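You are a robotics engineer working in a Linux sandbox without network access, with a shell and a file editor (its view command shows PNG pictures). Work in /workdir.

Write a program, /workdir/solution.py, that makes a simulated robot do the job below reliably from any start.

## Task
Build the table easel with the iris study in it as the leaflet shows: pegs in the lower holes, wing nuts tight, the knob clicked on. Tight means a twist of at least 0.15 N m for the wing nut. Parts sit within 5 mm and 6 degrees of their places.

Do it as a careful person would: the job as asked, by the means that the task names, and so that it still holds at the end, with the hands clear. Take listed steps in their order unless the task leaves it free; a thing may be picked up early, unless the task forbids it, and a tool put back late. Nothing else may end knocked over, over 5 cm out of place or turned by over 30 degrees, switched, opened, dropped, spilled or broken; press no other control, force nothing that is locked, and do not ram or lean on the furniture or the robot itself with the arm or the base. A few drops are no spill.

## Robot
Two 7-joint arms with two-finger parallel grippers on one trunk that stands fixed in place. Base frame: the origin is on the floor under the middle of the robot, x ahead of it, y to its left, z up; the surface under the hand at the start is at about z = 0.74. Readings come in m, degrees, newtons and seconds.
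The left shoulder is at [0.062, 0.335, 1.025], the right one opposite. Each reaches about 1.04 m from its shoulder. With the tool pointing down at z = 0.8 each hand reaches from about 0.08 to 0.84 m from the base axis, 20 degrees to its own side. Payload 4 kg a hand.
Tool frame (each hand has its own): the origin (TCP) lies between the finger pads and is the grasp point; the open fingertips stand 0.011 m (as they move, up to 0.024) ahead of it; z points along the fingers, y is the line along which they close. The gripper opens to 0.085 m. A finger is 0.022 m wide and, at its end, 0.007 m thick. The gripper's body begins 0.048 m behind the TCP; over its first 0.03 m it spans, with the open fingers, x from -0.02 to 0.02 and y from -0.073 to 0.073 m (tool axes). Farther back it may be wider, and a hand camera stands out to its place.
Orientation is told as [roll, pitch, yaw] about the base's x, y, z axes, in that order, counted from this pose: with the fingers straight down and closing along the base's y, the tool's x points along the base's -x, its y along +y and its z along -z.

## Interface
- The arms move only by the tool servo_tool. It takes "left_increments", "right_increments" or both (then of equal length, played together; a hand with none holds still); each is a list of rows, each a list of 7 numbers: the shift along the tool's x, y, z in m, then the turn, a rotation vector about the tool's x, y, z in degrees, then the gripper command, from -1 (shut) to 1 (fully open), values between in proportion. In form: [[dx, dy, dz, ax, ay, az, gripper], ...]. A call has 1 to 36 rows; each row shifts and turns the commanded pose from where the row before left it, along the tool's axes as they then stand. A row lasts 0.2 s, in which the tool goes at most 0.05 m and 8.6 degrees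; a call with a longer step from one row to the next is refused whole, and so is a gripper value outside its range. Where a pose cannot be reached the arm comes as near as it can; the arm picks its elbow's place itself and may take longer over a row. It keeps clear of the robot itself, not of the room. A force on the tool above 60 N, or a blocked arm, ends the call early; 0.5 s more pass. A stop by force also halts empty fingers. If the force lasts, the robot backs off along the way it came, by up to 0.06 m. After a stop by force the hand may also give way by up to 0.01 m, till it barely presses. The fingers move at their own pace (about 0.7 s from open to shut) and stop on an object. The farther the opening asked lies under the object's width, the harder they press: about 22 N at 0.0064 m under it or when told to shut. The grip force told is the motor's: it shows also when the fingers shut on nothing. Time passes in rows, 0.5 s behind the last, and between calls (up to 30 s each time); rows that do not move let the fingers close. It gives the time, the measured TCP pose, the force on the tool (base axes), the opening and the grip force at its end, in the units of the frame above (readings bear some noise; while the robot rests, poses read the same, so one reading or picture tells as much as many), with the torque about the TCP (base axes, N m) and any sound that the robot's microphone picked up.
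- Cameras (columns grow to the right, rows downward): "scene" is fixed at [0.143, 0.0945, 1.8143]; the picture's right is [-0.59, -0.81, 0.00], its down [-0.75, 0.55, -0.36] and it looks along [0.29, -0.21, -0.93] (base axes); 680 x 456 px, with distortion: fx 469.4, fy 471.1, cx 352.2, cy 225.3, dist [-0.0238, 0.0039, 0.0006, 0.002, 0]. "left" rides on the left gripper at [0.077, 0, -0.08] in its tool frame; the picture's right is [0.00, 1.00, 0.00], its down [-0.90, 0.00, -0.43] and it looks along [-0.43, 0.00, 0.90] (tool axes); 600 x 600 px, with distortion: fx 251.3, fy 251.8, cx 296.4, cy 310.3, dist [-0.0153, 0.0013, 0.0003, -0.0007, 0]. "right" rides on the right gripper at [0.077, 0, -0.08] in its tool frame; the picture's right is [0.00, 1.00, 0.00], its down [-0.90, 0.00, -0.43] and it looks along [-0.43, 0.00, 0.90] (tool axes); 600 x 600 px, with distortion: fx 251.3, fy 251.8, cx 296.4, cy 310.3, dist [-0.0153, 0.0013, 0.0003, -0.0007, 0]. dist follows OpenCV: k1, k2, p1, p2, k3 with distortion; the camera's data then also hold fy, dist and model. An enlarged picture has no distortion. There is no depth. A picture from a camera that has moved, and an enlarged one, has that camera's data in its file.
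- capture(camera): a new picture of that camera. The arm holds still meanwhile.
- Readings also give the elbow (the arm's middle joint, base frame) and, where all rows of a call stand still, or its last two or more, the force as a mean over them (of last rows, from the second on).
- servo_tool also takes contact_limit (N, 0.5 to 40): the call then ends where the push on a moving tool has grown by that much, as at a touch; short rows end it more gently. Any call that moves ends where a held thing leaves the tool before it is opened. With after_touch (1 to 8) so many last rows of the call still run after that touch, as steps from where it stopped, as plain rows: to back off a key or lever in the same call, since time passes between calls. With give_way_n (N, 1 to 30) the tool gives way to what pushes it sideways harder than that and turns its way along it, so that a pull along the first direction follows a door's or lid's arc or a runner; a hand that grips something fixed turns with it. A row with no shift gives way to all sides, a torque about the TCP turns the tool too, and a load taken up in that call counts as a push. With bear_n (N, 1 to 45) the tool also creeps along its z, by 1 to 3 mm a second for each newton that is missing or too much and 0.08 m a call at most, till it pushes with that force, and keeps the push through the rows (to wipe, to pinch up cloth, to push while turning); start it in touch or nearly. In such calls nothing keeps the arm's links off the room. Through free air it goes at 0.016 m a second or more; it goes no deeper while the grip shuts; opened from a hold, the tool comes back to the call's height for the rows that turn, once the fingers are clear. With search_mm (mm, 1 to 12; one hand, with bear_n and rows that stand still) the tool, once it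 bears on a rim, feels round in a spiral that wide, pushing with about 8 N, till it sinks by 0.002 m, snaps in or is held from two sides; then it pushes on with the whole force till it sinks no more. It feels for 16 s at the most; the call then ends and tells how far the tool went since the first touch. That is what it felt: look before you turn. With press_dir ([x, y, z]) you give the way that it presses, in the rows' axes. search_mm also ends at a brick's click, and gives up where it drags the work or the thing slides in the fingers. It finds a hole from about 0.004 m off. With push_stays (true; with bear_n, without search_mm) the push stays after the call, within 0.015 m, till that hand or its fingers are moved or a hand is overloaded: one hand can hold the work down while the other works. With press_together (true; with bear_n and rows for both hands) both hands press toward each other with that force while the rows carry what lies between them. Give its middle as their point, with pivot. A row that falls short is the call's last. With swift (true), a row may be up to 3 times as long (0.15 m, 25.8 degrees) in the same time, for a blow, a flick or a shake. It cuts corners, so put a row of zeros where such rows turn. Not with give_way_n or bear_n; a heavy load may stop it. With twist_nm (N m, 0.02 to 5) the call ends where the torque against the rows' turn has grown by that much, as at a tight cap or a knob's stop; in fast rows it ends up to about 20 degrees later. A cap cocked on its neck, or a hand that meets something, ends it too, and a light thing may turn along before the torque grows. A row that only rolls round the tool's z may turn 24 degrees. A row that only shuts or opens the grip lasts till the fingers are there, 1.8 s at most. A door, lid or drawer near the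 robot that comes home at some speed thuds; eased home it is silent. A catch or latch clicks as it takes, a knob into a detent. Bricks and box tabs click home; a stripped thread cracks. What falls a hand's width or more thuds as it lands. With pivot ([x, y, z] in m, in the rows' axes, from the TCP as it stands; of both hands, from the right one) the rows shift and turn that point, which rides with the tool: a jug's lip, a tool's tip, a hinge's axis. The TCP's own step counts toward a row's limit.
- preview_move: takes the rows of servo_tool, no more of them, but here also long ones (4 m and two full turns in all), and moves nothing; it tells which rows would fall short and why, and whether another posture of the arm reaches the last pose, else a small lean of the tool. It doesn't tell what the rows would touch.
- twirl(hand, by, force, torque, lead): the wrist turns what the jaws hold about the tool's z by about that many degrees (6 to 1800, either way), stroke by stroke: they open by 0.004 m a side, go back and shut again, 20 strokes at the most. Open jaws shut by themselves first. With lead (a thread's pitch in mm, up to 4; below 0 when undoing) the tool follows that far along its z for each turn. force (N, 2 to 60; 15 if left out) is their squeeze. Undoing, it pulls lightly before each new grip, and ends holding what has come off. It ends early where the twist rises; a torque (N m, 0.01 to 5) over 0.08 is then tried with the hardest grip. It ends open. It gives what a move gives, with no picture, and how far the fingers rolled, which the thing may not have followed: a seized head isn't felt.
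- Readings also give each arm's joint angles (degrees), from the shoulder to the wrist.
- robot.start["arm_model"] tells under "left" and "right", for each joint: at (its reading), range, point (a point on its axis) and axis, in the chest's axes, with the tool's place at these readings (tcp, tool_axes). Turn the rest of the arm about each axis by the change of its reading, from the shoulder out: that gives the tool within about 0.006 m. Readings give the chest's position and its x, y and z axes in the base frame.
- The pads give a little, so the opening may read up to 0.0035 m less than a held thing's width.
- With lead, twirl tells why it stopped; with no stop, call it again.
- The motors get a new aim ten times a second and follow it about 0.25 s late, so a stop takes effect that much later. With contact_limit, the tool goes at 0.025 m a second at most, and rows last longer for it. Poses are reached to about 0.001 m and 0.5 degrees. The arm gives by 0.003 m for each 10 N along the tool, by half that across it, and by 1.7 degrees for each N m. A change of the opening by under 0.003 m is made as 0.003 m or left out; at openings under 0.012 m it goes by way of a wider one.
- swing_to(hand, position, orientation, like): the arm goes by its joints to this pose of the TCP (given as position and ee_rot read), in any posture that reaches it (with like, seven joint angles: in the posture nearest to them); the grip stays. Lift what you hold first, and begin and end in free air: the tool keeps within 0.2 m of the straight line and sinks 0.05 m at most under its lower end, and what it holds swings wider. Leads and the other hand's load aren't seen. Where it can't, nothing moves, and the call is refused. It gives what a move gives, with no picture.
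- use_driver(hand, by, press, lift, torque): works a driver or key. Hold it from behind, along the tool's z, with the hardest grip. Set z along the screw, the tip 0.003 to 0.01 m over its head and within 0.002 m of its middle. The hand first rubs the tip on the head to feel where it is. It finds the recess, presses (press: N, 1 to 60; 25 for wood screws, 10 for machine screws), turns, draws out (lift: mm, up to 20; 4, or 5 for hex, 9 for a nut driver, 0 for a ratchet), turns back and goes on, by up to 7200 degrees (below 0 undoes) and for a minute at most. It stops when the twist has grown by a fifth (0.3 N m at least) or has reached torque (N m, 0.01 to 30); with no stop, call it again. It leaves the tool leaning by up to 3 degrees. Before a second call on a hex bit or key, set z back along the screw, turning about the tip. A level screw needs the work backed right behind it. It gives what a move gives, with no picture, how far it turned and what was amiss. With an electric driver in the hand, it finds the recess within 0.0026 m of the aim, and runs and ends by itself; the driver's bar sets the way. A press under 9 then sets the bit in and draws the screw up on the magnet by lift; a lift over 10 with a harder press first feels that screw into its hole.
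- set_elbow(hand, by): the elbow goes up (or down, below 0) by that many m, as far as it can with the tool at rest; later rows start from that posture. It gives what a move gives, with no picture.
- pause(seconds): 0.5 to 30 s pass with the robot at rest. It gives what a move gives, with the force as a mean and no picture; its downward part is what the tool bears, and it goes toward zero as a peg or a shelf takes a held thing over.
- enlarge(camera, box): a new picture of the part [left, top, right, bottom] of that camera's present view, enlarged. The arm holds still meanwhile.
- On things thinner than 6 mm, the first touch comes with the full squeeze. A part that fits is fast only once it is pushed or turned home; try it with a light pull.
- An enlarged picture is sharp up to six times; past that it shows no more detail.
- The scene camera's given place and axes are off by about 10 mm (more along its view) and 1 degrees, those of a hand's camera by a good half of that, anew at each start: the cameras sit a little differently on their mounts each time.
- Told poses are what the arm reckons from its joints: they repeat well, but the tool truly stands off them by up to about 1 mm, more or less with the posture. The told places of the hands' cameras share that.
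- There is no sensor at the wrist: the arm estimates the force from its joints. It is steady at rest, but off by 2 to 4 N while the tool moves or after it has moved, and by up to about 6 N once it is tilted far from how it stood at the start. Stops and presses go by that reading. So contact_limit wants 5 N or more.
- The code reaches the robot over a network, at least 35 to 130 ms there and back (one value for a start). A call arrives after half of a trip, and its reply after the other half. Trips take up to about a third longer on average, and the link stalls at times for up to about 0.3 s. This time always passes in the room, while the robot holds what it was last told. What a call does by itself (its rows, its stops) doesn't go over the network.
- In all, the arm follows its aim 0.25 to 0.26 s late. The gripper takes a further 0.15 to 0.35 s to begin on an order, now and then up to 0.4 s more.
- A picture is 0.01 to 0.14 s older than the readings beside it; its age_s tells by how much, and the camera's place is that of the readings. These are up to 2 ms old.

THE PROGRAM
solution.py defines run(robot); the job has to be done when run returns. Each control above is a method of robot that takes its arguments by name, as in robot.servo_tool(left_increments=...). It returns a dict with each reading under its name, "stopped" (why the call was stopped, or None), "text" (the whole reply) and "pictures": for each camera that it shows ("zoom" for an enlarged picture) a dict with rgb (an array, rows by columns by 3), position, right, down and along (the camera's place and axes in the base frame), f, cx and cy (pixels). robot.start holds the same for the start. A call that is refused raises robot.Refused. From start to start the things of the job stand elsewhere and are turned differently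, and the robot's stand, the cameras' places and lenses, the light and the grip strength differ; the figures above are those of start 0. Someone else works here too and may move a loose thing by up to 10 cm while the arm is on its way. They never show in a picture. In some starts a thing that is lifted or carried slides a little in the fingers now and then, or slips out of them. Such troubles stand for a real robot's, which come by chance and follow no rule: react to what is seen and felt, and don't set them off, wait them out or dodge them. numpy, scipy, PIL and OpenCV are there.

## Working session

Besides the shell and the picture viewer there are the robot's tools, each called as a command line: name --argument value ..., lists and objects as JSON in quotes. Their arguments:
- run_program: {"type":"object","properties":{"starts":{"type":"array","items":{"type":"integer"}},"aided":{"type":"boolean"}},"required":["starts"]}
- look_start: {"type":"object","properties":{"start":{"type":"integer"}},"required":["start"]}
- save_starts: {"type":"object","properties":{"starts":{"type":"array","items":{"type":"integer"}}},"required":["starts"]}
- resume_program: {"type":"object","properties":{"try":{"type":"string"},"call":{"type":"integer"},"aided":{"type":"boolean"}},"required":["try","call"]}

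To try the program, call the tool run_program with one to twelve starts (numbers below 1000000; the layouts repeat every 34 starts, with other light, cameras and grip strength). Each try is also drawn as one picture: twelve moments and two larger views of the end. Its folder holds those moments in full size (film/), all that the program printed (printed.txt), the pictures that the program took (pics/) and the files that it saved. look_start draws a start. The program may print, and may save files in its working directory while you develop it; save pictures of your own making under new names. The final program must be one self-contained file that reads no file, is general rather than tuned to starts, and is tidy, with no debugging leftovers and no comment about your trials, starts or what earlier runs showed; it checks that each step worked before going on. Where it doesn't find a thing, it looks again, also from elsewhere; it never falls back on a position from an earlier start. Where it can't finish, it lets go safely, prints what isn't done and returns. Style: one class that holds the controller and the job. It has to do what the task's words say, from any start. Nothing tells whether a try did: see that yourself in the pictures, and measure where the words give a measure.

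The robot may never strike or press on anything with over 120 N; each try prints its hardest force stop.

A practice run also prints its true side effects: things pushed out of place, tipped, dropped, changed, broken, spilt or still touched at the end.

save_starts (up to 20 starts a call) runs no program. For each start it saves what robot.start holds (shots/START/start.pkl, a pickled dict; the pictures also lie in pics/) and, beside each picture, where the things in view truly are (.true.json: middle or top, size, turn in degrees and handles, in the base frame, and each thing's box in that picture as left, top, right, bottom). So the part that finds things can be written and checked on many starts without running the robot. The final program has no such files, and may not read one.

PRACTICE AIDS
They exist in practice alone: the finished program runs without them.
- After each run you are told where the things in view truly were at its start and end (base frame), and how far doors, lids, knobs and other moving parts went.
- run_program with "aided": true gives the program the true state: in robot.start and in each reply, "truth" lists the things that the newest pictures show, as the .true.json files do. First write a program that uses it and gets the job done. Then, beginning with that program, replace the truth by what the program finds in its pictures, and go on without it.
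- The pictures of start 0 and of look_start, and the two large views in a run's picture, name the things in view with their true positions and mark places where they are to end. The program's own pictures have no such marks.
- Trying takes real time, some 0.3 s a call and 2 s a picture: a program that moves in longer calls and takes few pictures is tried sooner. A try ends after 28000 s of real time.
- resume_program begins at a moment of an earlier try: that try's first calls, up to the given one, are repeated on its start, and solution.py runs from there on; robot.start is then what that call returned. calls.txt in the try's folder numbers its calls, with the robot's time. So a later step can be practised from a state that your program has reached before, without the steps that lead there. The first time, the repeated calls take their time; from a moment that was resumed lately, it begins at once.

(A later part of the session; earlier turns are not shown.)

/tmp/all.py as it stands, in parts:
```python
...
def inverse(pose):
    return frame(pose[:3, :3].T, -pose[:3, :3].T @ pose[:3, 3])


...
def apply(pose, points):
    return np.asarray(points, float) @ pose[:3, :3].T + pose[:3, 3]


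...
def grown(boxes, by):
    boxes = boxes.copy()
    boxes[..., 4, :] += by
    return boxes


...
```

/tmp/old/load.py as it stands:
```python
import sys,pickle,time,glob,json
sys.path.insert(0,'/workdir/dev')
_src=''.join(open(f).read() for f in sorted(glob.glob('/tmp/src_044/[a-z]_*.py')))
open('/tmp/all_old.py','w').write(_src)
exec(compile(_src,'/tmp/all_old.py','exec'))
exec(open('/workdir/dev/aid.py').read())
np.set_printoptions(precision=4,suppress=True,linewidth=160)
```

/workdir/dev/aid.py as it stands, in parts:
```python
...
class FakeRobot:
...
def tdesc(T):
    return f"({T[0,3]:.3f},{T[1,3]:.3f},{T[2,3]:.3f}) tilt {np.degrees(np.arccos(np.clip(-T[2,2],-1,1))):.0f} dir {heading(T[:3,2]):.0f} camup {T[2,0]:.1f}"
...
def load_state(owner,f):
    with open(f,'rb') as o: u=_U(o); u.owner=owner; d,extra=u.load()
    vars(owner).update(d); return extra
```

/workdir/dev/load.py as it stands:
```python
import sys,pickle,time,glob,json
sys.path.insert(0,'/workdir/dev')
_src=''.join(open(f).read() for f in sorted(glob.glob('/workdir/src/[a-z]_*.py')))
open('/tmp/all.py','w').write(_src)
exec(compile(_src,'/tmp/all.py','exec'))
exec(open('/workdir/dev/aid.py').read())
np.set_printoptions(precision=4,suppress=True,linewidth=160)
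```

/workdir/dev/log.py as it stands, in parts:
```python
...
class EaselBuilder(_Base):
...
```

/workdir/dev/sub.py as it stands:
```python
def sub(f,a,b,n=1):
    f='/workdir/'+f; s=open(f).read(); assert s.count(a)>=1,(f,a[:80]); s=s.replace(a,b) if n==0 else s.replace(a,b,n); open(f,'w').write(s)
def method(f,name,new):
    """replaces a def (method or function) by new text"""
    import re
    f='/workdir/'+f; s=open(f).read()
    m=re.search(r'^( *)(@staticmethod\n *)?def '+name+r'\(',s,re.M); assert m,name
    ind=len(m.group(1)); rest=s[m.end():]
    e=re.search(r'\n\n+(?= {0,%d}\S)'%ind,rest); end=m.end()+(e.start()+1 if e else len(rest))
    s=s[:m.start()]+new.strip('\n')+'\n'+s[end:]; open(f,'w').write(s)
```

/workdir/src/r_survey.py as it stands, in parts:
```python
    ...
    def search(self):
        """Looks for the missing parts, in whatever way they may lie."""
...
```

```bash
cd /workdir; export OMP_NUM_THREADS=1; python3 - <<'EOF'
exec(open('/workdir/dev/sub.py').read())
sub('dev/aid.py',"    vars(owner).update(d); return extra","    vars(owner).update(d)\n    if owner.table is not None and not hasattr(owner.table,'leaflet'): owner.table.leaflet=owner.fixtures['leaflet']\n    return extra")
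EOF
(python3 dev/oracle.py 32,0,2,4,6,8,10,12,14,16,18,20,22,24,26,28,30 > /tmp/orA.txt 2>&1 &) ; sleep 3; (python3 dev/oracle.py 1,3,5,7,9,11,13,15,17,19,21,23,25,27,29,31,33 > /tmp/orB.txt 2>&1 &); cat src/n_move.py
```

```text
    # ------------------------------------------------------------ moving the arms

    def call(self, control, **arguments):
        try:
            reply = getattr(self.robot, control)(**arguments)
        except self.robot.Refused as refusal:
            raise Trouble(f'{control} was refused: {refusal}')
        if 'left_position' in reply:
            self.reply = reply
        self.clicked |= bool(re.search('heard:.*(snap|click)', reply['text']))
        return reply

    def reading(self, hand, name):
        return np.array(self.reply[f'{hand.name}_{name}'], float)

    def tool(self, hand):
        return pose_from_reading(self.reading(hand, 'position'), self.reading(hand, 'ee_rot'))

    def joints(self, hand):
        return self.reading(hand, 'joint angles')

    def other(self, hand):
        return self.hands[hand is self.hands[0]]

    def follow(self, hand, poses, **options):
        """Leads the tool through the poses, a row for each; tells why it stopped early, if it did."""
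        rows, way = [], [hand.aim]
        for pose in poses:
            for station in straight(way[-1], pose, 0.049, 8.5):
                change = inverse(way[-1]) @ station
                step, spin = change[:3, 3].round(4), np.degrees(rotation_vector(change[:3, :3])).round(2)
                rows.append([*step.tolist(), *spin.tolist(), 2 * hand.opening / WIDE_OPEN - 1])
                way.append(way[-1] @ nudge([*step, *np.radians(spin)]))
        stopped = None
        for first in range(0, len(rows), 36):
            reply = self.call('servo_tool', **{f'{hand.name}_increments': rows[first:first + 36]}, **options)
            stopped = reply['stopped']
            if not stopped and 'out of reach' in reply['text'] and apart(self.tool(hand), way[first:first + 37][-1])[0] > 0.01:
                stopped = OUT_OF_REACH
            if stopped:
                break
        tool, hand.aim = self.tool(hand), way[-1]
        if stopped:
            fine = [between(a, b, share) for a, b in zip(way, way[1:]) for share in np.linspace(0, 1, 21)]
            hand.aim = min(fine, key=lambda pose: np.abs(pose - tool).sum())
        distance, angle = apart(hand.aim, tool)
        length = sum(np.linalg.norm(row[:3]) + np.linalg.norm(row[3:6]) * MM for row in rows)
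        hand.doubt += 0.01 + (length / 0.15) ** 2 + bool(stopped)
        if (distance > 0.003 or angle > 2) and np.linalg.norm(self.reading(hand, 'force')) < 5:
            hand.aim, hand.doubt = tool, 1.0
        elif not options and not stopped and length > 0.0025 and distance < 0.003:
            hand.doubt /= 1 + hand.doubt
            hand.aim = between(hand.aim, tool, hand.doubt)
        self.feel_load(hand)
        return stopped

    def feel_load(self, hand):
        """Makes sure that the fingers still hold what they took."""
        part, opening = hand.load, self.reading(hand, 'opening')
        if part is None:
            return
        part.pose = self.tool(hand) @ hand.hold
        if opening < hand.width - 0.004:
            if opening > 0.001:
                opening = self.call('pause', seconds=1.0)[f'{hand.name}_opening']
            if opening > 0.001:
                hand.width = float(opening)
                raise Trouble(f'the {part.name} has tipped in the fingers')
            hand.load = None
            self.lose(part)
            raise Trouble(f'the {part.name} slipped out of the fingers')

    def go(self, hand, pose, pace=0.04, **options):
        return self.follow(hand, straight(hand.aim, pose, pace), **options)

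    def push(self, hand, pose):
        """Moves gently toward a pose till something is firmly in the way; tells how far short the tool stays."""
        left = np.inf
        for _ in range(5):
            stopped = self.go(hand, pose, 0.005, contact_limit=TOUCH)
            before, left = left, apart(self.tool(hand), pose)[0]
            if not stopped or left < 0.0025 or before - left < 0.001:
                break
        return left

    def twist(self, hand, rows, **options):
        """Rolls the tool about its z and works the jaws; each row is an angle and an opening. Tells how far it got."""
        increments = [[0, 0, 0, 0, 0, float(angle), 2 * opening / WIDE_OPEN - 1] for angle, opening in rows]
        stopped = self.call('servo_tool', **{f'{hand.name}_increments': increments}, **options)['stopped']
        angle = sum(angle for angle, _ in rows)
        if stopped:
            angle = (heading((inverse(hand.aim) @ self.tool(hand))[:3, 0]) + 90) % 360 - 90
        hand.aim, hand.opening = self.tool(hand) if stopped else hand.aim @ turn('z', angle), rows[-1][1]
        return angle, stopped

    def set_jaws(self, hand, opening):
        hand.opening = float(np.clip(opening, 0, WIDE_OPEN))
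        self.follow(hand, [hand.aim])

    def swing(self, hand, pose, joints, splits=3):
        """Goes by the joints; a way that bows far from the straight line, or is refused, is split in halves."""
        start = self.joints(hand)
        tools = forward(hand.arm, np.linspace(start, joints, 13))[0]
        way = tools[:, :3, 3]
        line = np.linspace(way[0], way[-1], 40)
        bow = np.linalg.norm(way[:, None] - line, axis=2).min(1).max()
        reply = None
        if not splits or bow < 0.1 and way[:, 2].min() > line[:, 2].min() - 0.03:
            try:
                reply = self.call('swing_to', hand=hand.name, position=pose[:3, 3].tolist(), orientation=angles_of(pose),
                                  like=joints.tolist())
            except Trouble:
                if splits < 2:
                    raise
        if reply is None:
            middle = (start + joints) / 2
            self.swing(hand, forward(hand.arm, middle)[0], middle, splits - 1)
            self.swing(hand, pose, joints, splits - 1)
            return
        hand.aim, hand.doubt = self.tool(hand), 3.0
        self.feel_load(hand)
        if reply['stopped']:
            raise self.mishap(hand, tools, reply['stopped'])

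    def arm_boxes(self, hand, joints=None):
        joints = self.joints(hand) if joints is None else joints
        return np.concatenate([placed(hand_boxes(hand.opening), forward(hand.arm, joints)[0])[0],
                               link_boxes(hand.arm, joints)[0]])

    def is_free(self, hand, stations, fixed, room=0.02):
        """Whether the arm and its load keep clear from posture to posture; what is near at an end is left by and by."""
        path = np.concatenate([np.linspace(a, b, 2 * len(by_joints(hand.arm, a, b)) + 1)
                               for a, b in zip(stations, stations[1:])])
        tools = forward(hand.arm, path)[0]
        links, gaps = link_boxes(hand.arm, path), []
        movers = placed(hand_boxes(hand.opening if hand.load is None else hand.width), tools)
        if hand.load is not None:
            load = placed(hand.load.sort.form.hull, tools @ hand.hold)
            gaps.append([clearance(a[None], b, 0.03)[0] for a, b in zip(load, links)])
            movers = np.concatenate([movers, load], 1)
        for boxes in (links[:, 1:], movers):
            near = np.minimum(clearance(fixed[:, None], boxes[0]), clearance(fixed[:, None], boxes[-1])) < room / 2
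            gaps += [clearance(boxes, group, 0.03) for group in (fixed[~near], *fixed[near, None])]
        gaps = np.array([*gaps, lowest(movers) - self.height])
        gone = np.cumsum(np.append(0, np.abs(np.diff(movers[:, :, 3], axis=0)).max((1, 2))))
        ends = np.minimum(gaps[:, [0, -1]], room / 2) - 0.002
        needed = np.minimum(ends[:, :1] + 4 * room * gone, ends[:, 1:] + 4 * room * (gone[-1] - gone))
        return bool((gaps >= np.minimum(needed, room)).all())

    def raised(self, hand, joints, by):
        """A posture near this one with the tool higher, and drawn in where the arm is too short."""
        start = forward(hand.arm, joints)[0]
        end = moved(start, by * UP)
        wrist = end[:3, 3] - end[:3, 2] * hand.arm.lengths[2] - hand.arm.shoulder
        spare = np.sqrt(max(0.71 ** 2 - wrist[2] ** 2, 0)) - np.hypot(*wrist[:2])
        path = track(hand.arm, joints, straight(start, moved(end, min(spare, 0) * unit(wrist * (1, 1, 0)))))
        return joints if path is None else path[-1]

    def detours(self, hand, start, end):
        """Postures to go by, the shortest ways first."""
        yield []
        rises = (0, 0.06, 0.13, 0.21, 0.3)
        before, after = ([self.raised(hand, joints, by) if by else joints for by in rises] for joints in (start, end))
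        for i, k in sorted(itertools.product(range(5), repeat=2), key=sum)[1:]:
            yield [before[i]] * (i > 0) + [after[k]] * (k > 0)
        for _ in range(120):
            a, b = before[self.random.integers(5)], after[self.random.integers(5)]
            middle = a + (b - a) * self.random.uniform(0, 1, 7) + self.random.normal(0, 20, 7)
            middle[1] -= self.random.uniform(0, 25)
            yield [a, np.clip(middle, hand.arm.range[:, 0] + 12, hand.arm.range[:, 1] - 12), b]

    def travel(self, hand, pose, joints):
        """Takes the tool through free air to a pose, in about this posture; where the arm strays, plans anew from there."""
        fixed = np.concatenate([self.obstacles(hand.load), self.arm_boxes(self.other(hand))])
        for attempt in range(4):
            start = self.joints(hand)
            ways = (vias for room in (0.02, 0.008) for vias in self.detours(hand, start, joints)
                    if self.is_free(hand, [start, *vias, joints], fixed, room))
            vias = next(ways, None)
            if vias is None:
                break
            queue, now = [], start
            for number, (a, b) in enumerate(zip([start, *vias], [*vias, joints])):
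                tools = list(forward(hand.arm, by_joints(hand.arm, a, b))[0])
                tools[-1] = pose if number == len(vias) else tools[-1]
                path = None if attempt else track(hand.arm, now, tools)
                if path is not None and np.abs(path[-1] - b).max() < 35 and path[:, 5].min() * path[:, 5].max() > 0:
                    queue, now = queue + tools + tools[-1:], path[-1]
                    continue
                if not self.run_through(hand, queue, OUT_OF_REACH) or not self.is_free(hand, [self.joints(hand), b], fixed, 0.008):
                    queue = []
                    break
                self.swing(hand, tools[-1], b)
                queue, now = [], self.joints(hand)
            self.run_through(hand, queue, OUT_OF_REACH)
            distance, angle = apart(self.tool(hand), pose)
            if distance < 0.005 and angle < 3 and (attempt > 1 or np.abs(self.joints(hand) - joints).max() < 50):
                return
        raise Trouble(f'the {hand.name} arm finds no free way')

    def run_through(self, hand, poses, excuse=None):
        """Leads the tool through the poses; any stop but the one excused is a trouble. Tells whether it got through."""
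        way = [hand.aim, *poses]
        stopped = self.follow(hand, poses) if poses else None
        if stopped and stopped != excuse:
            raise self.mishap(hand, way, stopped)
        return not stopped

    def mishap(self, hand, way, stopped):
        """The trouble of an arm that was stopped on its way: it is to draw back, and the easel is to be looked at."""
        distances = [sum(np.multiply(apart(self.tool(hand), pose), (1, 0.003))) for pose in way]
        behind = [pose for pose, distance in zip(way[:np.argmin(distances)], distances) if distance > 0.04]
        hand.escape = hand.escape or [way[0], *behind][-1:]
        self.unsure = self.unsure or self.done and self.parts[0]
        return Trouble(f'the {hand.name} arm was stopped: {stopped}')
```

```bash
cd /workdir; for f in runs/05[46]_start*/printed.txt; do grep -B4 "slipped out" $f | grep "call \|LOSE" | cut -c1-130 | paste -sd' ' | sed "s#^#$(echo $f | cut -c10-17) #" | sed 's/F \[[^]]*\]//g; s/stopped[^[]*//g' | fold -w 400 | grep call; done | cut -c1-420; cat /tmp/orA.txt /tmp/orB.txt | cut -c1-330
```

```text
start88/ [824 #478]     call servo_tool ['bring', 'travel', 'run_through']  [826 #479]   LOSE nut feel_load [852 #493]     call swing_to ['swing', 'swing', 'swing']  [853 #494]   LOSE nut feel_load [977 #542]   LOSE nut feel_load
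start99/ [132 #70]     call servo_tool ['advance', 'pick', 'run_through']  [133 #71]   LOSE sole feel_load [165 #89]     call servo_tool ['advance', 'pick', 'run_through']  [167 #90]   LOSE sole feel_load [556 #360]     call servo_tool ['approach', 'travel', 'run_through']  [556 #360]   LOSE trough feel_load [681 #428]     call servo_tool ['approach', 'travel', 'run_through']  [683 #429]   LOSE le
start101 [550 #354]     call servo_tool ['approach', 'travel', 'run_through']  [550 #354]   LOSE rail feel_load
start102 [446 #286]     call servo_tool ['advance', 'pick', 'run_through']  [448 #287]   LOSE ledge feel_load [464 #298]     call servo_tool ['advance', 'pick', 'run_through']  [466 #299]   LOSE ledge feel_load [496 #312]     call servo_tool ['bring', 'travel', 'run_through']  [497 #313]   LOSE ledge feel_load [522 #324]     call servo_tool ['advance', 'pick', 'run_through']  [522 #324]   LOSE led
ge feel_load [975 #583]     call servo_tool ['bring', 'travel', 'run_through']  [977 #584]   LOSE nut feel_load
start103 [735 #459]     call servo_tool ['advance', 'pick', 'run_through']  [735 #459]   LOSE rail feel_load [757 #472]     call swing_to ['travel', 'swing', 'swing']  [757 #472]   LOSE rail feel_load [1590 #926]     call swing_to ['travel', 'swing', 'swing']  [1590 #926]   LOSE knob feel_load
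start106 [169 #75]     call servo_tool ['advance', 'pick', 'run_through']  [169 #75]   LOSE upright feel_load [615 #359]     call servo_tool ['advance', 'lay', 'run_through']  [615 #359]   LOSE nut feel_load [2404 #1415]     call servo_tool ['back_off', 'lay', 'run_through']  [2404 #1415]   LOSE knob feel_load
start107 [660 #448]     call servo_tool ['advance', 'pick', 'run_through']  [660 #448]   LOSE rail feel_load
start108 [129 #58]     call servo_tool ['approach', 'travel', 'run_through']  [129 #58]   LOSE foot feel_load
start110 [1057 #617]     call servo_tool ['bring', 'travel', 'run_through']  [1057 #617]   LOSE nut feel_load
```

```bash
cd /workdir; cat /tmp/orA.txt /tmp/orB.txt | cut -c1-330
```

```text
(no output)
```

```bash
cd /workdir; for f in runs/04[6-9]_start*/printed.txt runs/05[0-6]_start*/printed.txt; do python3 - "$f" <<'EOF'
import sys,re
f=sys.argv[1]; L=open(f).read().splitlines()
for i,l in enumerate(L):
    if 'the nut slipped' in l:
        plan=next((x for x in L[:i][::-1] if 'PLAN' in x),'')
        call=next((x for x in L[max(i-4,0):i][::-1] if ' call ' in x),'')
        det=next((x for x in L[i:i+60] if 'detect' in x and "'nut'" in x),'')
        m=re.search(r"\('nut', \[([^]]*)\]",det)
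        others=sum('slipped' in x and 'nut' not in x for x in L)
        print(f[5:17],others,re.sub(r'camup \S+|cpu.*|\[.*?\] PLAN','',plan),'|',re.search(r"\[('.*?)\]",call)[1].replace("'",'') if call else '','->',m and m[1])
EOF
done | cut -c1-230; grep -h "PLAN.* nut .* w 34" runs/04[6-9]_start*/printed.txt runs/05[0-6]_start*/printed.txt | wc -l;  grep -h "PLAN.* nut .* w 13" runs/04[6-9]_start*/printed.txt runs/05[0-6]_start*/printed.txt | wc -l
```

```text
046_start26/ 0  6 nut right stage 4.25 w 34 (0.738,-0.068,0.766) tilt 15 dir 56  | (0.441,-0.043,0.766) tilt 15 dir 110   | bring, travel, run_through -> 0.773, -0.157, 0.746
048_start68/ 0  11 nut left stage 1.11 w 34 (0.337,0.036,0.764) tilt 0 dir -155  | (0.346,0.043,0.764) tilt 58 dir -150   | bring, travel, run_through -> 0.392, -0.001, 0.746
049_start1/p 0  | cycle, pick, run_through -> 0.662, -0.074, 0.746
049_start1/p 0  | cycle, pick, run_through -> 0.368, -0.074, 0.746
050_start77/ 0  9 nut right stage 7.34 w 9 (0.655,-0.042,0.771) tilt 30 dir 129  | (0.666,-0.102,0.771) tilt 30 dir 120   | advance, lay, run_through -> 0.66, -0.103, 0.746
050_start77/ 0  11 nut right stage 2.31 w 34 (0.664,-0.102,0.764) tilt 0 dir -14  | (0.660,-0.107,0.764) tilt 58 dir 90   | bring, travel, run_through -> 0.713, -0.027, 0.746
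050_start77/ 0  11 nut right stage 1.02 w 34 (0.701,-0.095,0.764) tilt 0 dir -9  | (0.660,-0.107,0.764) tilt 58 dir 90   | bring, travel, run_through -> 0.721, -0.132, 0.746
050_start83/ 0  11 nut right stage 5.29 w 34 (0.637,-0.117,0.764) tilt 0 dir -0  | (0.513,-0.081,0.764) tilt 58 dir 10   | advance, lay, run_through -> None
050_start85/ 1  10 nut left stage 1.99 w 34 (0.291,-0.254,0.764) tilt 0 dir 122  | (0.466,0.043,0.764) tilt 58 dir -150   | push, push -> 0.475, 0.05, 0.746
050_start85/ 1  10 nut right seat 0.71 w 13 (0.379,0.040,0.767) tilt 0 dir -22  | (0.498,-0.329,0.974) tilt 0 dir -119   | approach, travel, run_through -> 0.514, -0.004, 0.746
050_start85/ 1  10 nut right stage 4.57 w 34 (0.477,0.054,0.764) tilt 0 dir -121  | (0.456,0.045,0.764) tilt 58 dir -50   |  -> 0.514, -0.004, 0.746
054_start88/ 0  11 nut left stage 3.04 w 34 (0.704,0.077,0.764) tilt 0 dir -23  | (0.716,0.075,0.764) tilt 58 dir 50   | bring, travel, run_through -> 0.714, 0.058, 0.746
054_start88/ 0  11 nut left stage 5.94 w 34 (0.715,0.054,0.764) tilt 0 dir 105  | (0.716,0.055,0.764) tilt 58 dir 50   | swing, swing, swing -> 0.75, 0.14, 0.746
054_start88/ 0  11 nut left stage 2.09 w 34 (0.684,0.023,0.764) tilt 0 dir -127  | (0.676,0.015,0.764) tilt 58 dir 50   |  -> 0.678, 0.016, 0.749
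056_start102 4  11 nut right stage 2.33 w 34 (0.584,-0.264,0.764) tilt 0 dir -24  | (0.582,-0.266,0.764) tilt 58 dir 110   | bring, travel, run_through -> 0.548, -0.289, 0.746
056_start106 2  10 nut right stage 1.58 w 34 (0.434,0.036,0.764) tilt 0 dir 128  | (0.422,0.034,0.764) tilt 58 dir 110   | advance, lay, run_through -> 0.413, 0.033, 0.749
056_start110 0  11 nut right stage 2.3 w 34 (0.623,-0.023,0.764) tilt 0 dir 1  | (0.618,-0.026,0.764) tilt 58 dir 70   | bring, travel, run_through -> None
188
128
```

```bash
sleep 420; cat /tmp/orA.txt /tmp/orB.txt | grep -v "The easel is built" | cut -c1-330
```

```text
== 32 site [ 0.43 -0.2 ] -30 t=948 calls=453 swings=31 short=0 cpu=44 knob>:l1.8 sole:r0.7 foot:r0.6 foot:r0.9 upright:l2.2 upright:r2.6 peg:r4.8 peg:l5.9 trough:r1.6* ledge:r3.6* rail:r1.9* nut>:r2.4 nut:l0.6* P8 P8 nut>:r2.4 nut:r0.8* P8 P8 mast>:l2.3 mast:l2.6 W0.98/0.37/0.9s study:r1.7 W0.95/0.30/0.4s clamp:r0.7 knob:r1.0 P8
== 0 site [ 0.46 -0.25] -60 t=905 calls=456 swings=15 short=0 cpu=36 upright>:r4.9 knob>:r2.5 sole:r0.3 foot:r0.7 foot:r0.8 upright:r1.9 upright>:r1.8 upright:r2.3 peg:l4.1 peg:r5.3* trough:r1.3* ledge>:r4.2 ledge:l3.7* rail:r2.2* nut>:r1.6 nut:r0.8* P8 P6 nut>:l2.3 nut:r0.7* P8 P6 mast:l3.3 W0.84/0.37/0.7s study:r1.7 W0.99/0.21
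== 2 site [ 0.61 -0.15] -30 t=1079 calls=504 swings=37 short=0 cpu=33 peg>:l6.0 peg>:r5.0 nut>:r4.5 sole:r0.9 foot:r0.3 foot:r0.4 upright:l2.4 upright>:r2.4 upright:r2.3 peg:l4.2 peg:r4.0 trough:r0.9* clamp>:r1.7 ledge>:r5.6 ledge:l4.3* rail:r1.1* nut:r0.6* P8 P8 nut>:r7.2 nut>:l2.6 nut:r1.0* P8 P8 mast:l1.9 W0.98/0.37/0.7s stud
== 4 site [ 0.64 -0.2 ] -45 t=974 calls=475 swings=20 short=0 cpu=31 foot>:r0.7 peg>:r3.8 rail>:r2.8 sole:r0.7 foot:r0.4 foot:r0.5 upright:r3.6 upright>:r2.2 upright:r1.9 peg:r3.6 peg:r3.8 trough:r1.1* ledge>:r7.2 ledge:r3.6* rail:r1.2* nut>:r1.0 nut:r0.7* P8 P8 nut>:l7.1 nut>:r4.3 nut:r1.0* P8 P8 mast:l2.7 W0.94/0.37/0.7s study
== 6 site [ 0.62 -0.07] -46 t=965 calls=480 swings=15 short=0 cpu=33 peg>:r4.2 clamp>:r1.0 foot:r0.9 foot:r0.2 upright:l2.1 upright>:r4.9 upright:r2.6 peg:r3.8 peg:r3.5* trough:r0.8* ledge>:r6.9 ledge:l4.8* rail:r1.6* nut>:r6.3 nut>:r2.4 nut:l0.8* P8 P8 nut>:r8.9 nut>:l4.8 nut:r1.8* P8 P8 mast:l2.7 W0.91/0.37/0.7s study:l1.3 W0.
== 8 site [0.54 0.1 ] -75 t=1220 calls=572 swings=45 short=0 cpu=39 foot>:l0.4 upright>:l3.5 mast>:l2.9 clamp>:r1.3 upright>:r2.8 sole>:r4.8 sole:r2.1 foot:l0.5 foot:r2.3 upright:r1.9 upright>:r4.4 upright:l2.0 peg:l3.6 peg:r3.8* trough:l0.9* ledge>:r7.0 ledge:l4.0* rail:l2.5* nut>:l7.0 nut>:l4.1 nut:l0.9* P8 P6 clamp>:l1.7 nut>
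== 10 site [ 0.59 -0.05] -60 t=963 calls=451 swings=32 short=0 cpu=31 sole:r0.7 foot:r0.2 foot:l0.6 upright:l2.4 upright>:r2.8 upright:r3.2 peg:r4.1 peg:r4.1 trough:l1.1* ledge:r4.7* rail:r1.1* nut>:l3.3 nut:r0.8* P8 P8 nut>:l8.5 nut>:r5.1 nut:r0.7* P8 P8 mast:l2.4 W0.92/0.22/0.8s study:l1.3 W0.84/0.39/0.4s clamp:r0.8* knob:r1.5
== 12 site [ 0.59 -0.07] -105 t=975 calls=466 swings=18 short=0 cpu=32 foot>:r1.2 peg>:r4.4 sole:r0.9 foot:l1.0 foot:r1.6 upright:l2.5 upright>:r2.9 upright:l2.1 peg:r4.4 peg:r5.2 trough:l0.7* ledge>:r4.7 ledge:l3.9* rail:r1.4* nut>:l3.3 nut:r1.1* P6 P8 nut>:r3.3 nut:r0.8* P6 P8 mast:l2.4 W0.95/0.29/0.8s study:l1.3 W0.97/0.21/0.
== 14 site [ 0.61 -0.07] -60 t=1066 calls=501 swings=42 short=0 cpu=32 foot>:r0.7 sole:r0.3 foot:r0.2 foot:r0.8 upright:l2.6 upright>:r2.7 upright:r2.2 peg:r3.8 peg:r3.8 trough>:l2.6 trough:l0.6* ledge:l3.7* rail:r1.7* nut>:r5.9 nut>:l1.4 nut:r0.8* P8 P8 nut>:r7.4 nut>:r1.6 nut:r1.1* P8 P8 mast>:l1.7 mast:l2.3 W0.93/0.22/0.7s st
== 16 site [0.56 0.  ] -60 t=993 calls=478 swings=39 short=0 cpu=31 foot>:r0.7 nut>:r2.8 clamp>:l1.4 knob>:r3.3 sole:l0.5 foot:r0.8 foot:r1.0 upright:l2.5 upright>:r3.0 upright:l2.5 peg:r3.8 peg:r4.5 trough:l1.1* ledge:r6.0 rail:r2.0* nut:r1.2* P8 P6 nut>:r1.2 nut:r0.7* P8 P6 mast:l2.6 W0.90/0.37/0.8s study:l1.3 W0.84/0.24/0.5s 
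== 18 site [0.51 0.07] -75 t=935 calls=469 swings=22 short=0 cpu=34 foot>:r1.0 peg>:r5.6 nut>:r2.5 knob>:r3.1 sole:r0.7 foot:r0.4 foot:l0.6 upright:l2.9 upright>:r2.1 upright:l2.0 peg:l3.5 peg:r3.6* trough:l1.0* ledge:r3.6* rail:r1.1* nut:l0.9* P8 P6 nut>:l5.5 nut:l0.8* P8 P6 mast:l2.7 W0.87/0.37/0.7s study:l1.3 W0.71/0.38/0.4s 
== 20 site [0.58 0.05] -90 t=963 calls=471 swings=27 short=0 cpu=34 peg>:r4.9 nut>:l7.9 sole:l0.2 foot:l0.4 foot:l1.2 upright:l3.5 upright>:r2.3 upright:l1.9 peg:l3.4 peg:r3.8 trough:l1.2* ledge>:r6.5 ledge:r2.7* rail:r1.5* nut>:l4.0 nut:l1.0* P8 P8 nut>:r2.2 nut:r0.6* P8 P8 mast:l2.5 W0.98/0.22/0.7s study:l1.1 W0.96/0.23/0.6s c
== 22 site [ 0.59 -0.1 ] -30 t=996 calls=480 swings=26 short=0 cpu=35 rail>:l3.3 nut>:r2.7 sole:r0.3 foot:r0.7 foot:r5.3 upright:r4.8 upright>:r3.0 upright:r1.7 peg:r3.5 peg:r3.5 trough:r0.8* ledge>:r4.5 ledge:r3.7* rail:l1.9* nut:l1.6* P8 P8 nut>:r5.5 nut>:l4.7 nut:r0.9* P8 P8 mast>:l2.4 mast:l2.0 W0.99/0.37/0.7s study:l1.3 W0.
== 1 site [ 0.57 -0.09] -50 t=981 calls=460 swings=34 short=0 cpu=33 nut>:r5.4 clamp>:r0.8 foot:r0.4 foot:r0.3 upright:l2.1 upright:r5.6 peg:r3.5 peg:r3.5 trough:r1.6* ledge:r5.2* rail:r1.0* nut>:l3.7 nut:r0.9* P8 P8 nut>:r5.8 nut:r0.9* P8 P8 mast:l2.7 W0.98/0.37/0.7s study:l1.4 W0.94/0.38/0.5s clamp:r1.2* knob:r1.2 P8 P8
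== 3 site [0.51 0.03] -60 t=934 calls=470 swings=14 short=0 cpu=32 foot>:r0.9 clamp>:r0.9 sole:r0.8 foot:r0.5 foot:r0.4 upright:l2.3 upright>:r2.8 upright:l2.5 peg:l3.7 peg:r3.5* trough:l1.1* ledge>:r6.9 ledge:r3.3* rail:r1.0* nut>:r4.2 nut:r0.8* P8 P6 nut>:r7.5 nut>:r2.0 nut:r1.3* P8 P6 mast:l3.2 W0.90/0.37/0.7s study:l1.2 W0.8
== 5 site [ 0.59 -0.05] -45 t=929 calls=456 swings=23 short=0 cpu=36 nut>:r4.4 clamp>:r0.4 sole:r0.3 foot:r0.1 foot:r1.6 upright:l3.1 upright:r5.4 peg:r3.5 peg:r3.5 trough:r1.0* mast>:l2.7 ledge>:r6.0 ledge:l4.1* rail:r1.5* nut:r0.7* P8 P8 nut>:r1.7 nut:r0.9* P8 P8 mast:l3.3 W0.92/0.37/0.8s study:l1.3 W0.87/0.39/0.5s clamp:r0.6 
== 7 site [ 0.46 -0.02] -45 t=935 calls=455 swings=20 short=0 cpu=40 peg>:l5.1 sole:l0.5 foot:l0.5 foot:r0.7 upright:l2.3 upright>:r2.1 upright:l2.3 peg:r3.9 peg:r3.6 trough:l0.9* ledge>:r7.1 ledge:r3.0* rail:r1.1* nut>:r1.7 nut:r0.7* P4.5 P6 nut>:r2.6 nut:r0.7* P4.5 P6 mast>:r2.5 mast:r2.5 W0.80/0.29/0.8s study:l1.3 W0.63/0.41/
== 9 site [0.59 0.08] -60 t=1072 calls=499 swings=30 short=0 cpu=31 foot>:l1.2 upright>:l3.3 peg>:r4.3 nut>:l4.5 clamp>:r2.7 sole:l0.5 foot:r0.5 foot:l1.3 upright:l2.2 upright>:r3.0 upright:l2.5 peg:r4.0 peg:r3.4 trough:l1.0* ledge>:r5.0 ledge:l4.7* rail:l2.7* nut:l0.8* P8 P8 nut>:r5.0 nut:l1.8* P8 P8 mast:l2.6 W0.90/0.37/0.7s s
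== 11 site [0.56 0.  ] -120 t=1068 calls=501 swings=32 short=0 cpu=52 foot>:l1.3 nut>:r5.3 knob>:r3.5 nut~:l18.2 sole:l0.7 foot:r1.5 foot:l2.4 upright>:r2.7 upright:l2.7 upright>:l2.7 upright:r1.5 peg:l3.6 peg:l3.8 trough:l0.6* ledge>:r5.3 ledge:l4.7* rail:r1.5* nut:l1.7* P6 P8 nut>:r8.9 nut>:r1.9 nut:r0.7* P6 P8 mast:l4.0 W0.89
== 13 site [ 0.59 -0.05] -90 t=964 calls=470 swings=25 short=0 cpu=29 peg>:r4.8 sole:r0.3 foot:l0.4 foot:r0.5 upright:l2.3 upright>:r2.2 upright:l1.9 peg:l3.7 peg:r3.6* trough:l0.9* ledge:r2.5* rail:r1.2* nut>:r1.9 nut:r0.9* P8 P8 nut>:l6.9 nut>:r4.0 nut:r0.6* P8 P8 mast:l2.3 W0.97/0.22/0.7s study:l1.4 W0.93/0.23/0.6s clamp:r0.7
== 15 site [0.58 0.05] -135 t=941 calls=453 swings=17 short=0 cpu=28 peg>:r5.2 nut>:r4.2 clamp>:l0.6 foot:l0.6 foot:r0.8 upright:l2.5 upright>:r2.6 upright:r2.7 peg:l4.2 peg:l3.8 trough:l0.7* ledge:l3.8* rail:r1.7* nut:l1.8* P8 P6 nut>:l6.5 nut>:l3.5 nut:r0.6* P8 P6 mast:l2.4 W0.99/0.22/0.6s study:l1.6 W0.90/0.23/0.4s clamp:l1.3
== 17 site [ 0.48 -0.4 ] -90 t=1021 calls=480 swings=30 short=0 cpu=33 upright>:r2.8 ledge>:r4.2 sole>:r4.4 sole:r0.5 foot:r0.2 foot:r0.7 upright:r2.7 upright>:l2.6 upright:r3.0 peg:r3.7 peg:r4.4 trough:r1.8* ledge:r4.1* rail:r2.1* nut>:l2.7 nut:r0.9* P8 P6 nut>:l3.9 nut:r0.8* P8 P6 mast>:l1.7 mast:l2.2 W0.80/0.37/0.6s study:r1.
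== 19 site [ 0.63 -0.15] -45 t=896 calls=444 swings=13 short=0 cpu=28 foot>:r4.6 sole:r0.4 foot:r0.1 foot:l1.0 upright:r3.3 upright>:r4.6 upright:r2.8 peg:r3.9 peg:r3.5 trough:r1.0* ledge:r2.8* rail:r1.5* nut>:r4.0 nut:r0.7* P8 P8 nut>:r6.9 nut>:r3.9 nut:r1.2* P8 P8 mast:l2.6 W0.99/0.29/0.7s study:l1.4 W0.96/0.30/0.4s clamp:r1.6
== 21 site [ 0.56 -0.05] -60 t=918 calls=445 swings=28 short=0 cpu=29 foot>:l0.4 nut>:l3.7 sole:r0.6 foot:l0.4 foot:r0.6 upright:l2.5 upright>:r3.7 upright:l2.5 peg:r3.9 peg:r3.6* trough:r1.0* ledge:r4.0* rail:r1.2* nut:r1.0* P8 P6 nut>:r2.2 nut:r0.7* P8 P6 mast:l2.5 W0.93/0.22/0.7s study:l1.4 W0.85/0.39/0.4s clamp:r1.6 knob:r1.
== 23 site [ 0.56 -0.12] -45 t=985 calls=463 swings=27 short=0 cpu=29 peg>:r4.6 peg>:r5.3 clamp>:l1.2 sole:l0.5 foot:r1.1 foot:r2.0 upright:l2.6 upright:r4.8 peg:r3.5 peg:r4.0 trough:r0.9* ledge:r3.4* rail:r1.1* nut>:r2.1 nut:r0.9* P8 P8 nut>:l2.6 nut:r0.8* P8 P8 mast:l2.3 W0.94/0.37/0.6s study:l1.3 W0.87/0.39/0.4s clamp:l1.5 kn
== 25 site [ 0.58 -0.02] -60 t=981 calls=465 swings=37 short=0 cpu=33 nut>:r2.4 clamp>:r0.7 sole:r2.0 foot:r0.3 foot:l0.7 upright:l2.4 upright>:r3.1 upright:r3.2 peg:r3.7 peg:r3.7 trough:l1.1* ledge:r3.7* rail:r1.1* nut:r0.8* P8 P8 nut>:r3.9 nut>:r1.8 nut:r0.7* P8 P8 mast:l2.3 W0.93/0.22/0.7s study:l1.3 W0.84/0.24/0.5s clamp:r0.
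== 27 site [ 0.58 -0.17] -45 t=1018 calls=488 swings=25 short=0 cpu=31 peg>:r5.6 nut>:r4.3 knob>:r3.8 sole:r0.5 foot:r0.4 foot:r0.5 upright>:l3.3 upright:r3.4 upright>:r2.8 upright:r3.1 peg:r3.5 peg:l4.0 trough:r1.1* ledge>:r5.3 ledge:l5.3* rail:r1.6* nut:r0.6* P8 P8 nut>:r5.7 nut>:l3.3 nut:r1.0* P8 P8 mast:l2.7 W0.99/0.37/0.7s 
```

```bash
cd /workdir; export OMP_NUM_THREADS=1; grep -n "^61[3-8] " runs/056_start110/calls.txt; grep -n "^84[2-4] " runs/056_start103/calls.txt; grep -n "resume" -A6 dev/log.py | head -40; cat > /tmp/t110e.py <<'EOF'
import pickle
exec(open('/workdir/dev/load.py').read())
b=EaselBuilder(FakeRobot(110%34)); load_state(b,'/workdir/runs/056_start110/state617.pkl')
p=b.parts[11]; p.pose=pickle.load(open('/tmp/nutpose.pkl','rb')); p.rolled=True; b.ghosts=[]
b.fixtures['leaflet']=grown(b.table.leaflet,-.007)
for i in range(8):
    t=time.time(); m=b.plan()
    print('shove' if m.tool is None else 'seat' if m.step else 'stage',m.part.name,m.hand.name,round(m.cost,1),tdesc(m.way[1]) if m.tool is None else '',apply(m.goal,m.part.sort.form.middle).round(3),round(time.time()-t))
    if m.tool is None: p=m.part; p.pose=m.goal; p.shoves+=1
    elif m.step: break
    else: m.part.pose=m.goal@inverse(m.lean); m.part.layings+=1
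EOF
python3 /tmp/t110e.py
```

```text
613:613 1048.4 s servo_tool
614:614 1056.2 s swing_to
615:615 1057.2 s servo_tool
616:616 1057.2 s capture
617:617 1062.3 s swing_to
618:618 1062.3 s enlarge
842:842 1475.7 s servo_tool
843:843 1475.7 s enlarge
844:844 1478.5 s servo_tool
13:    calls=0; truth=(); resumed=False; quit=False
14-    def __init__(s,robot):
15-        if 'arm_model' in robot.start and len(robot.start.get('pictures',{}))==3 and robot.start['time']<.1: super().__init__(robot)
16-        else:
17:            load_state(s,open('/workdir/dev/resume.txt').read().strip()); s.robot=robot; s.resumed=True
18-            if 'left_position' in robot.start: s.reply=robot.start
19-    def survey(s):
20:        if s.resumed: s.resumed=False; return
21-        try: s.tb(super().survey)
22-        finally:
23-            s.log('survey done; missing',[p.name for p in s.missing()],'mounts',*[np.r_[h.mount[:3,3]*1e3,np.degrees(rotation_vector(h.mount[:3,:3]))] for h in s.hands])
24-    def log(s,*a):
25-        print(f"[{s.reply['time']:.0f} #{s.calls}]",*[np.round(x,2) if isinstance(x,(np.ndarray,float)) else x for x in a])
26-    def call(s,control,**a):
shove nut left 19.4 (0.862,0.156,0.767) tilt 25 dir -20 camup -0.2 [0.899 0.105 0.746] 38
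stage nut right 9.7  [ 0.72  -0.14   0.746] 1
stage nut right 4.5  [ 0.72  -0.134  0.751] 0
seat nut right 0.9  [0.51  0.049 0.957] 0
```

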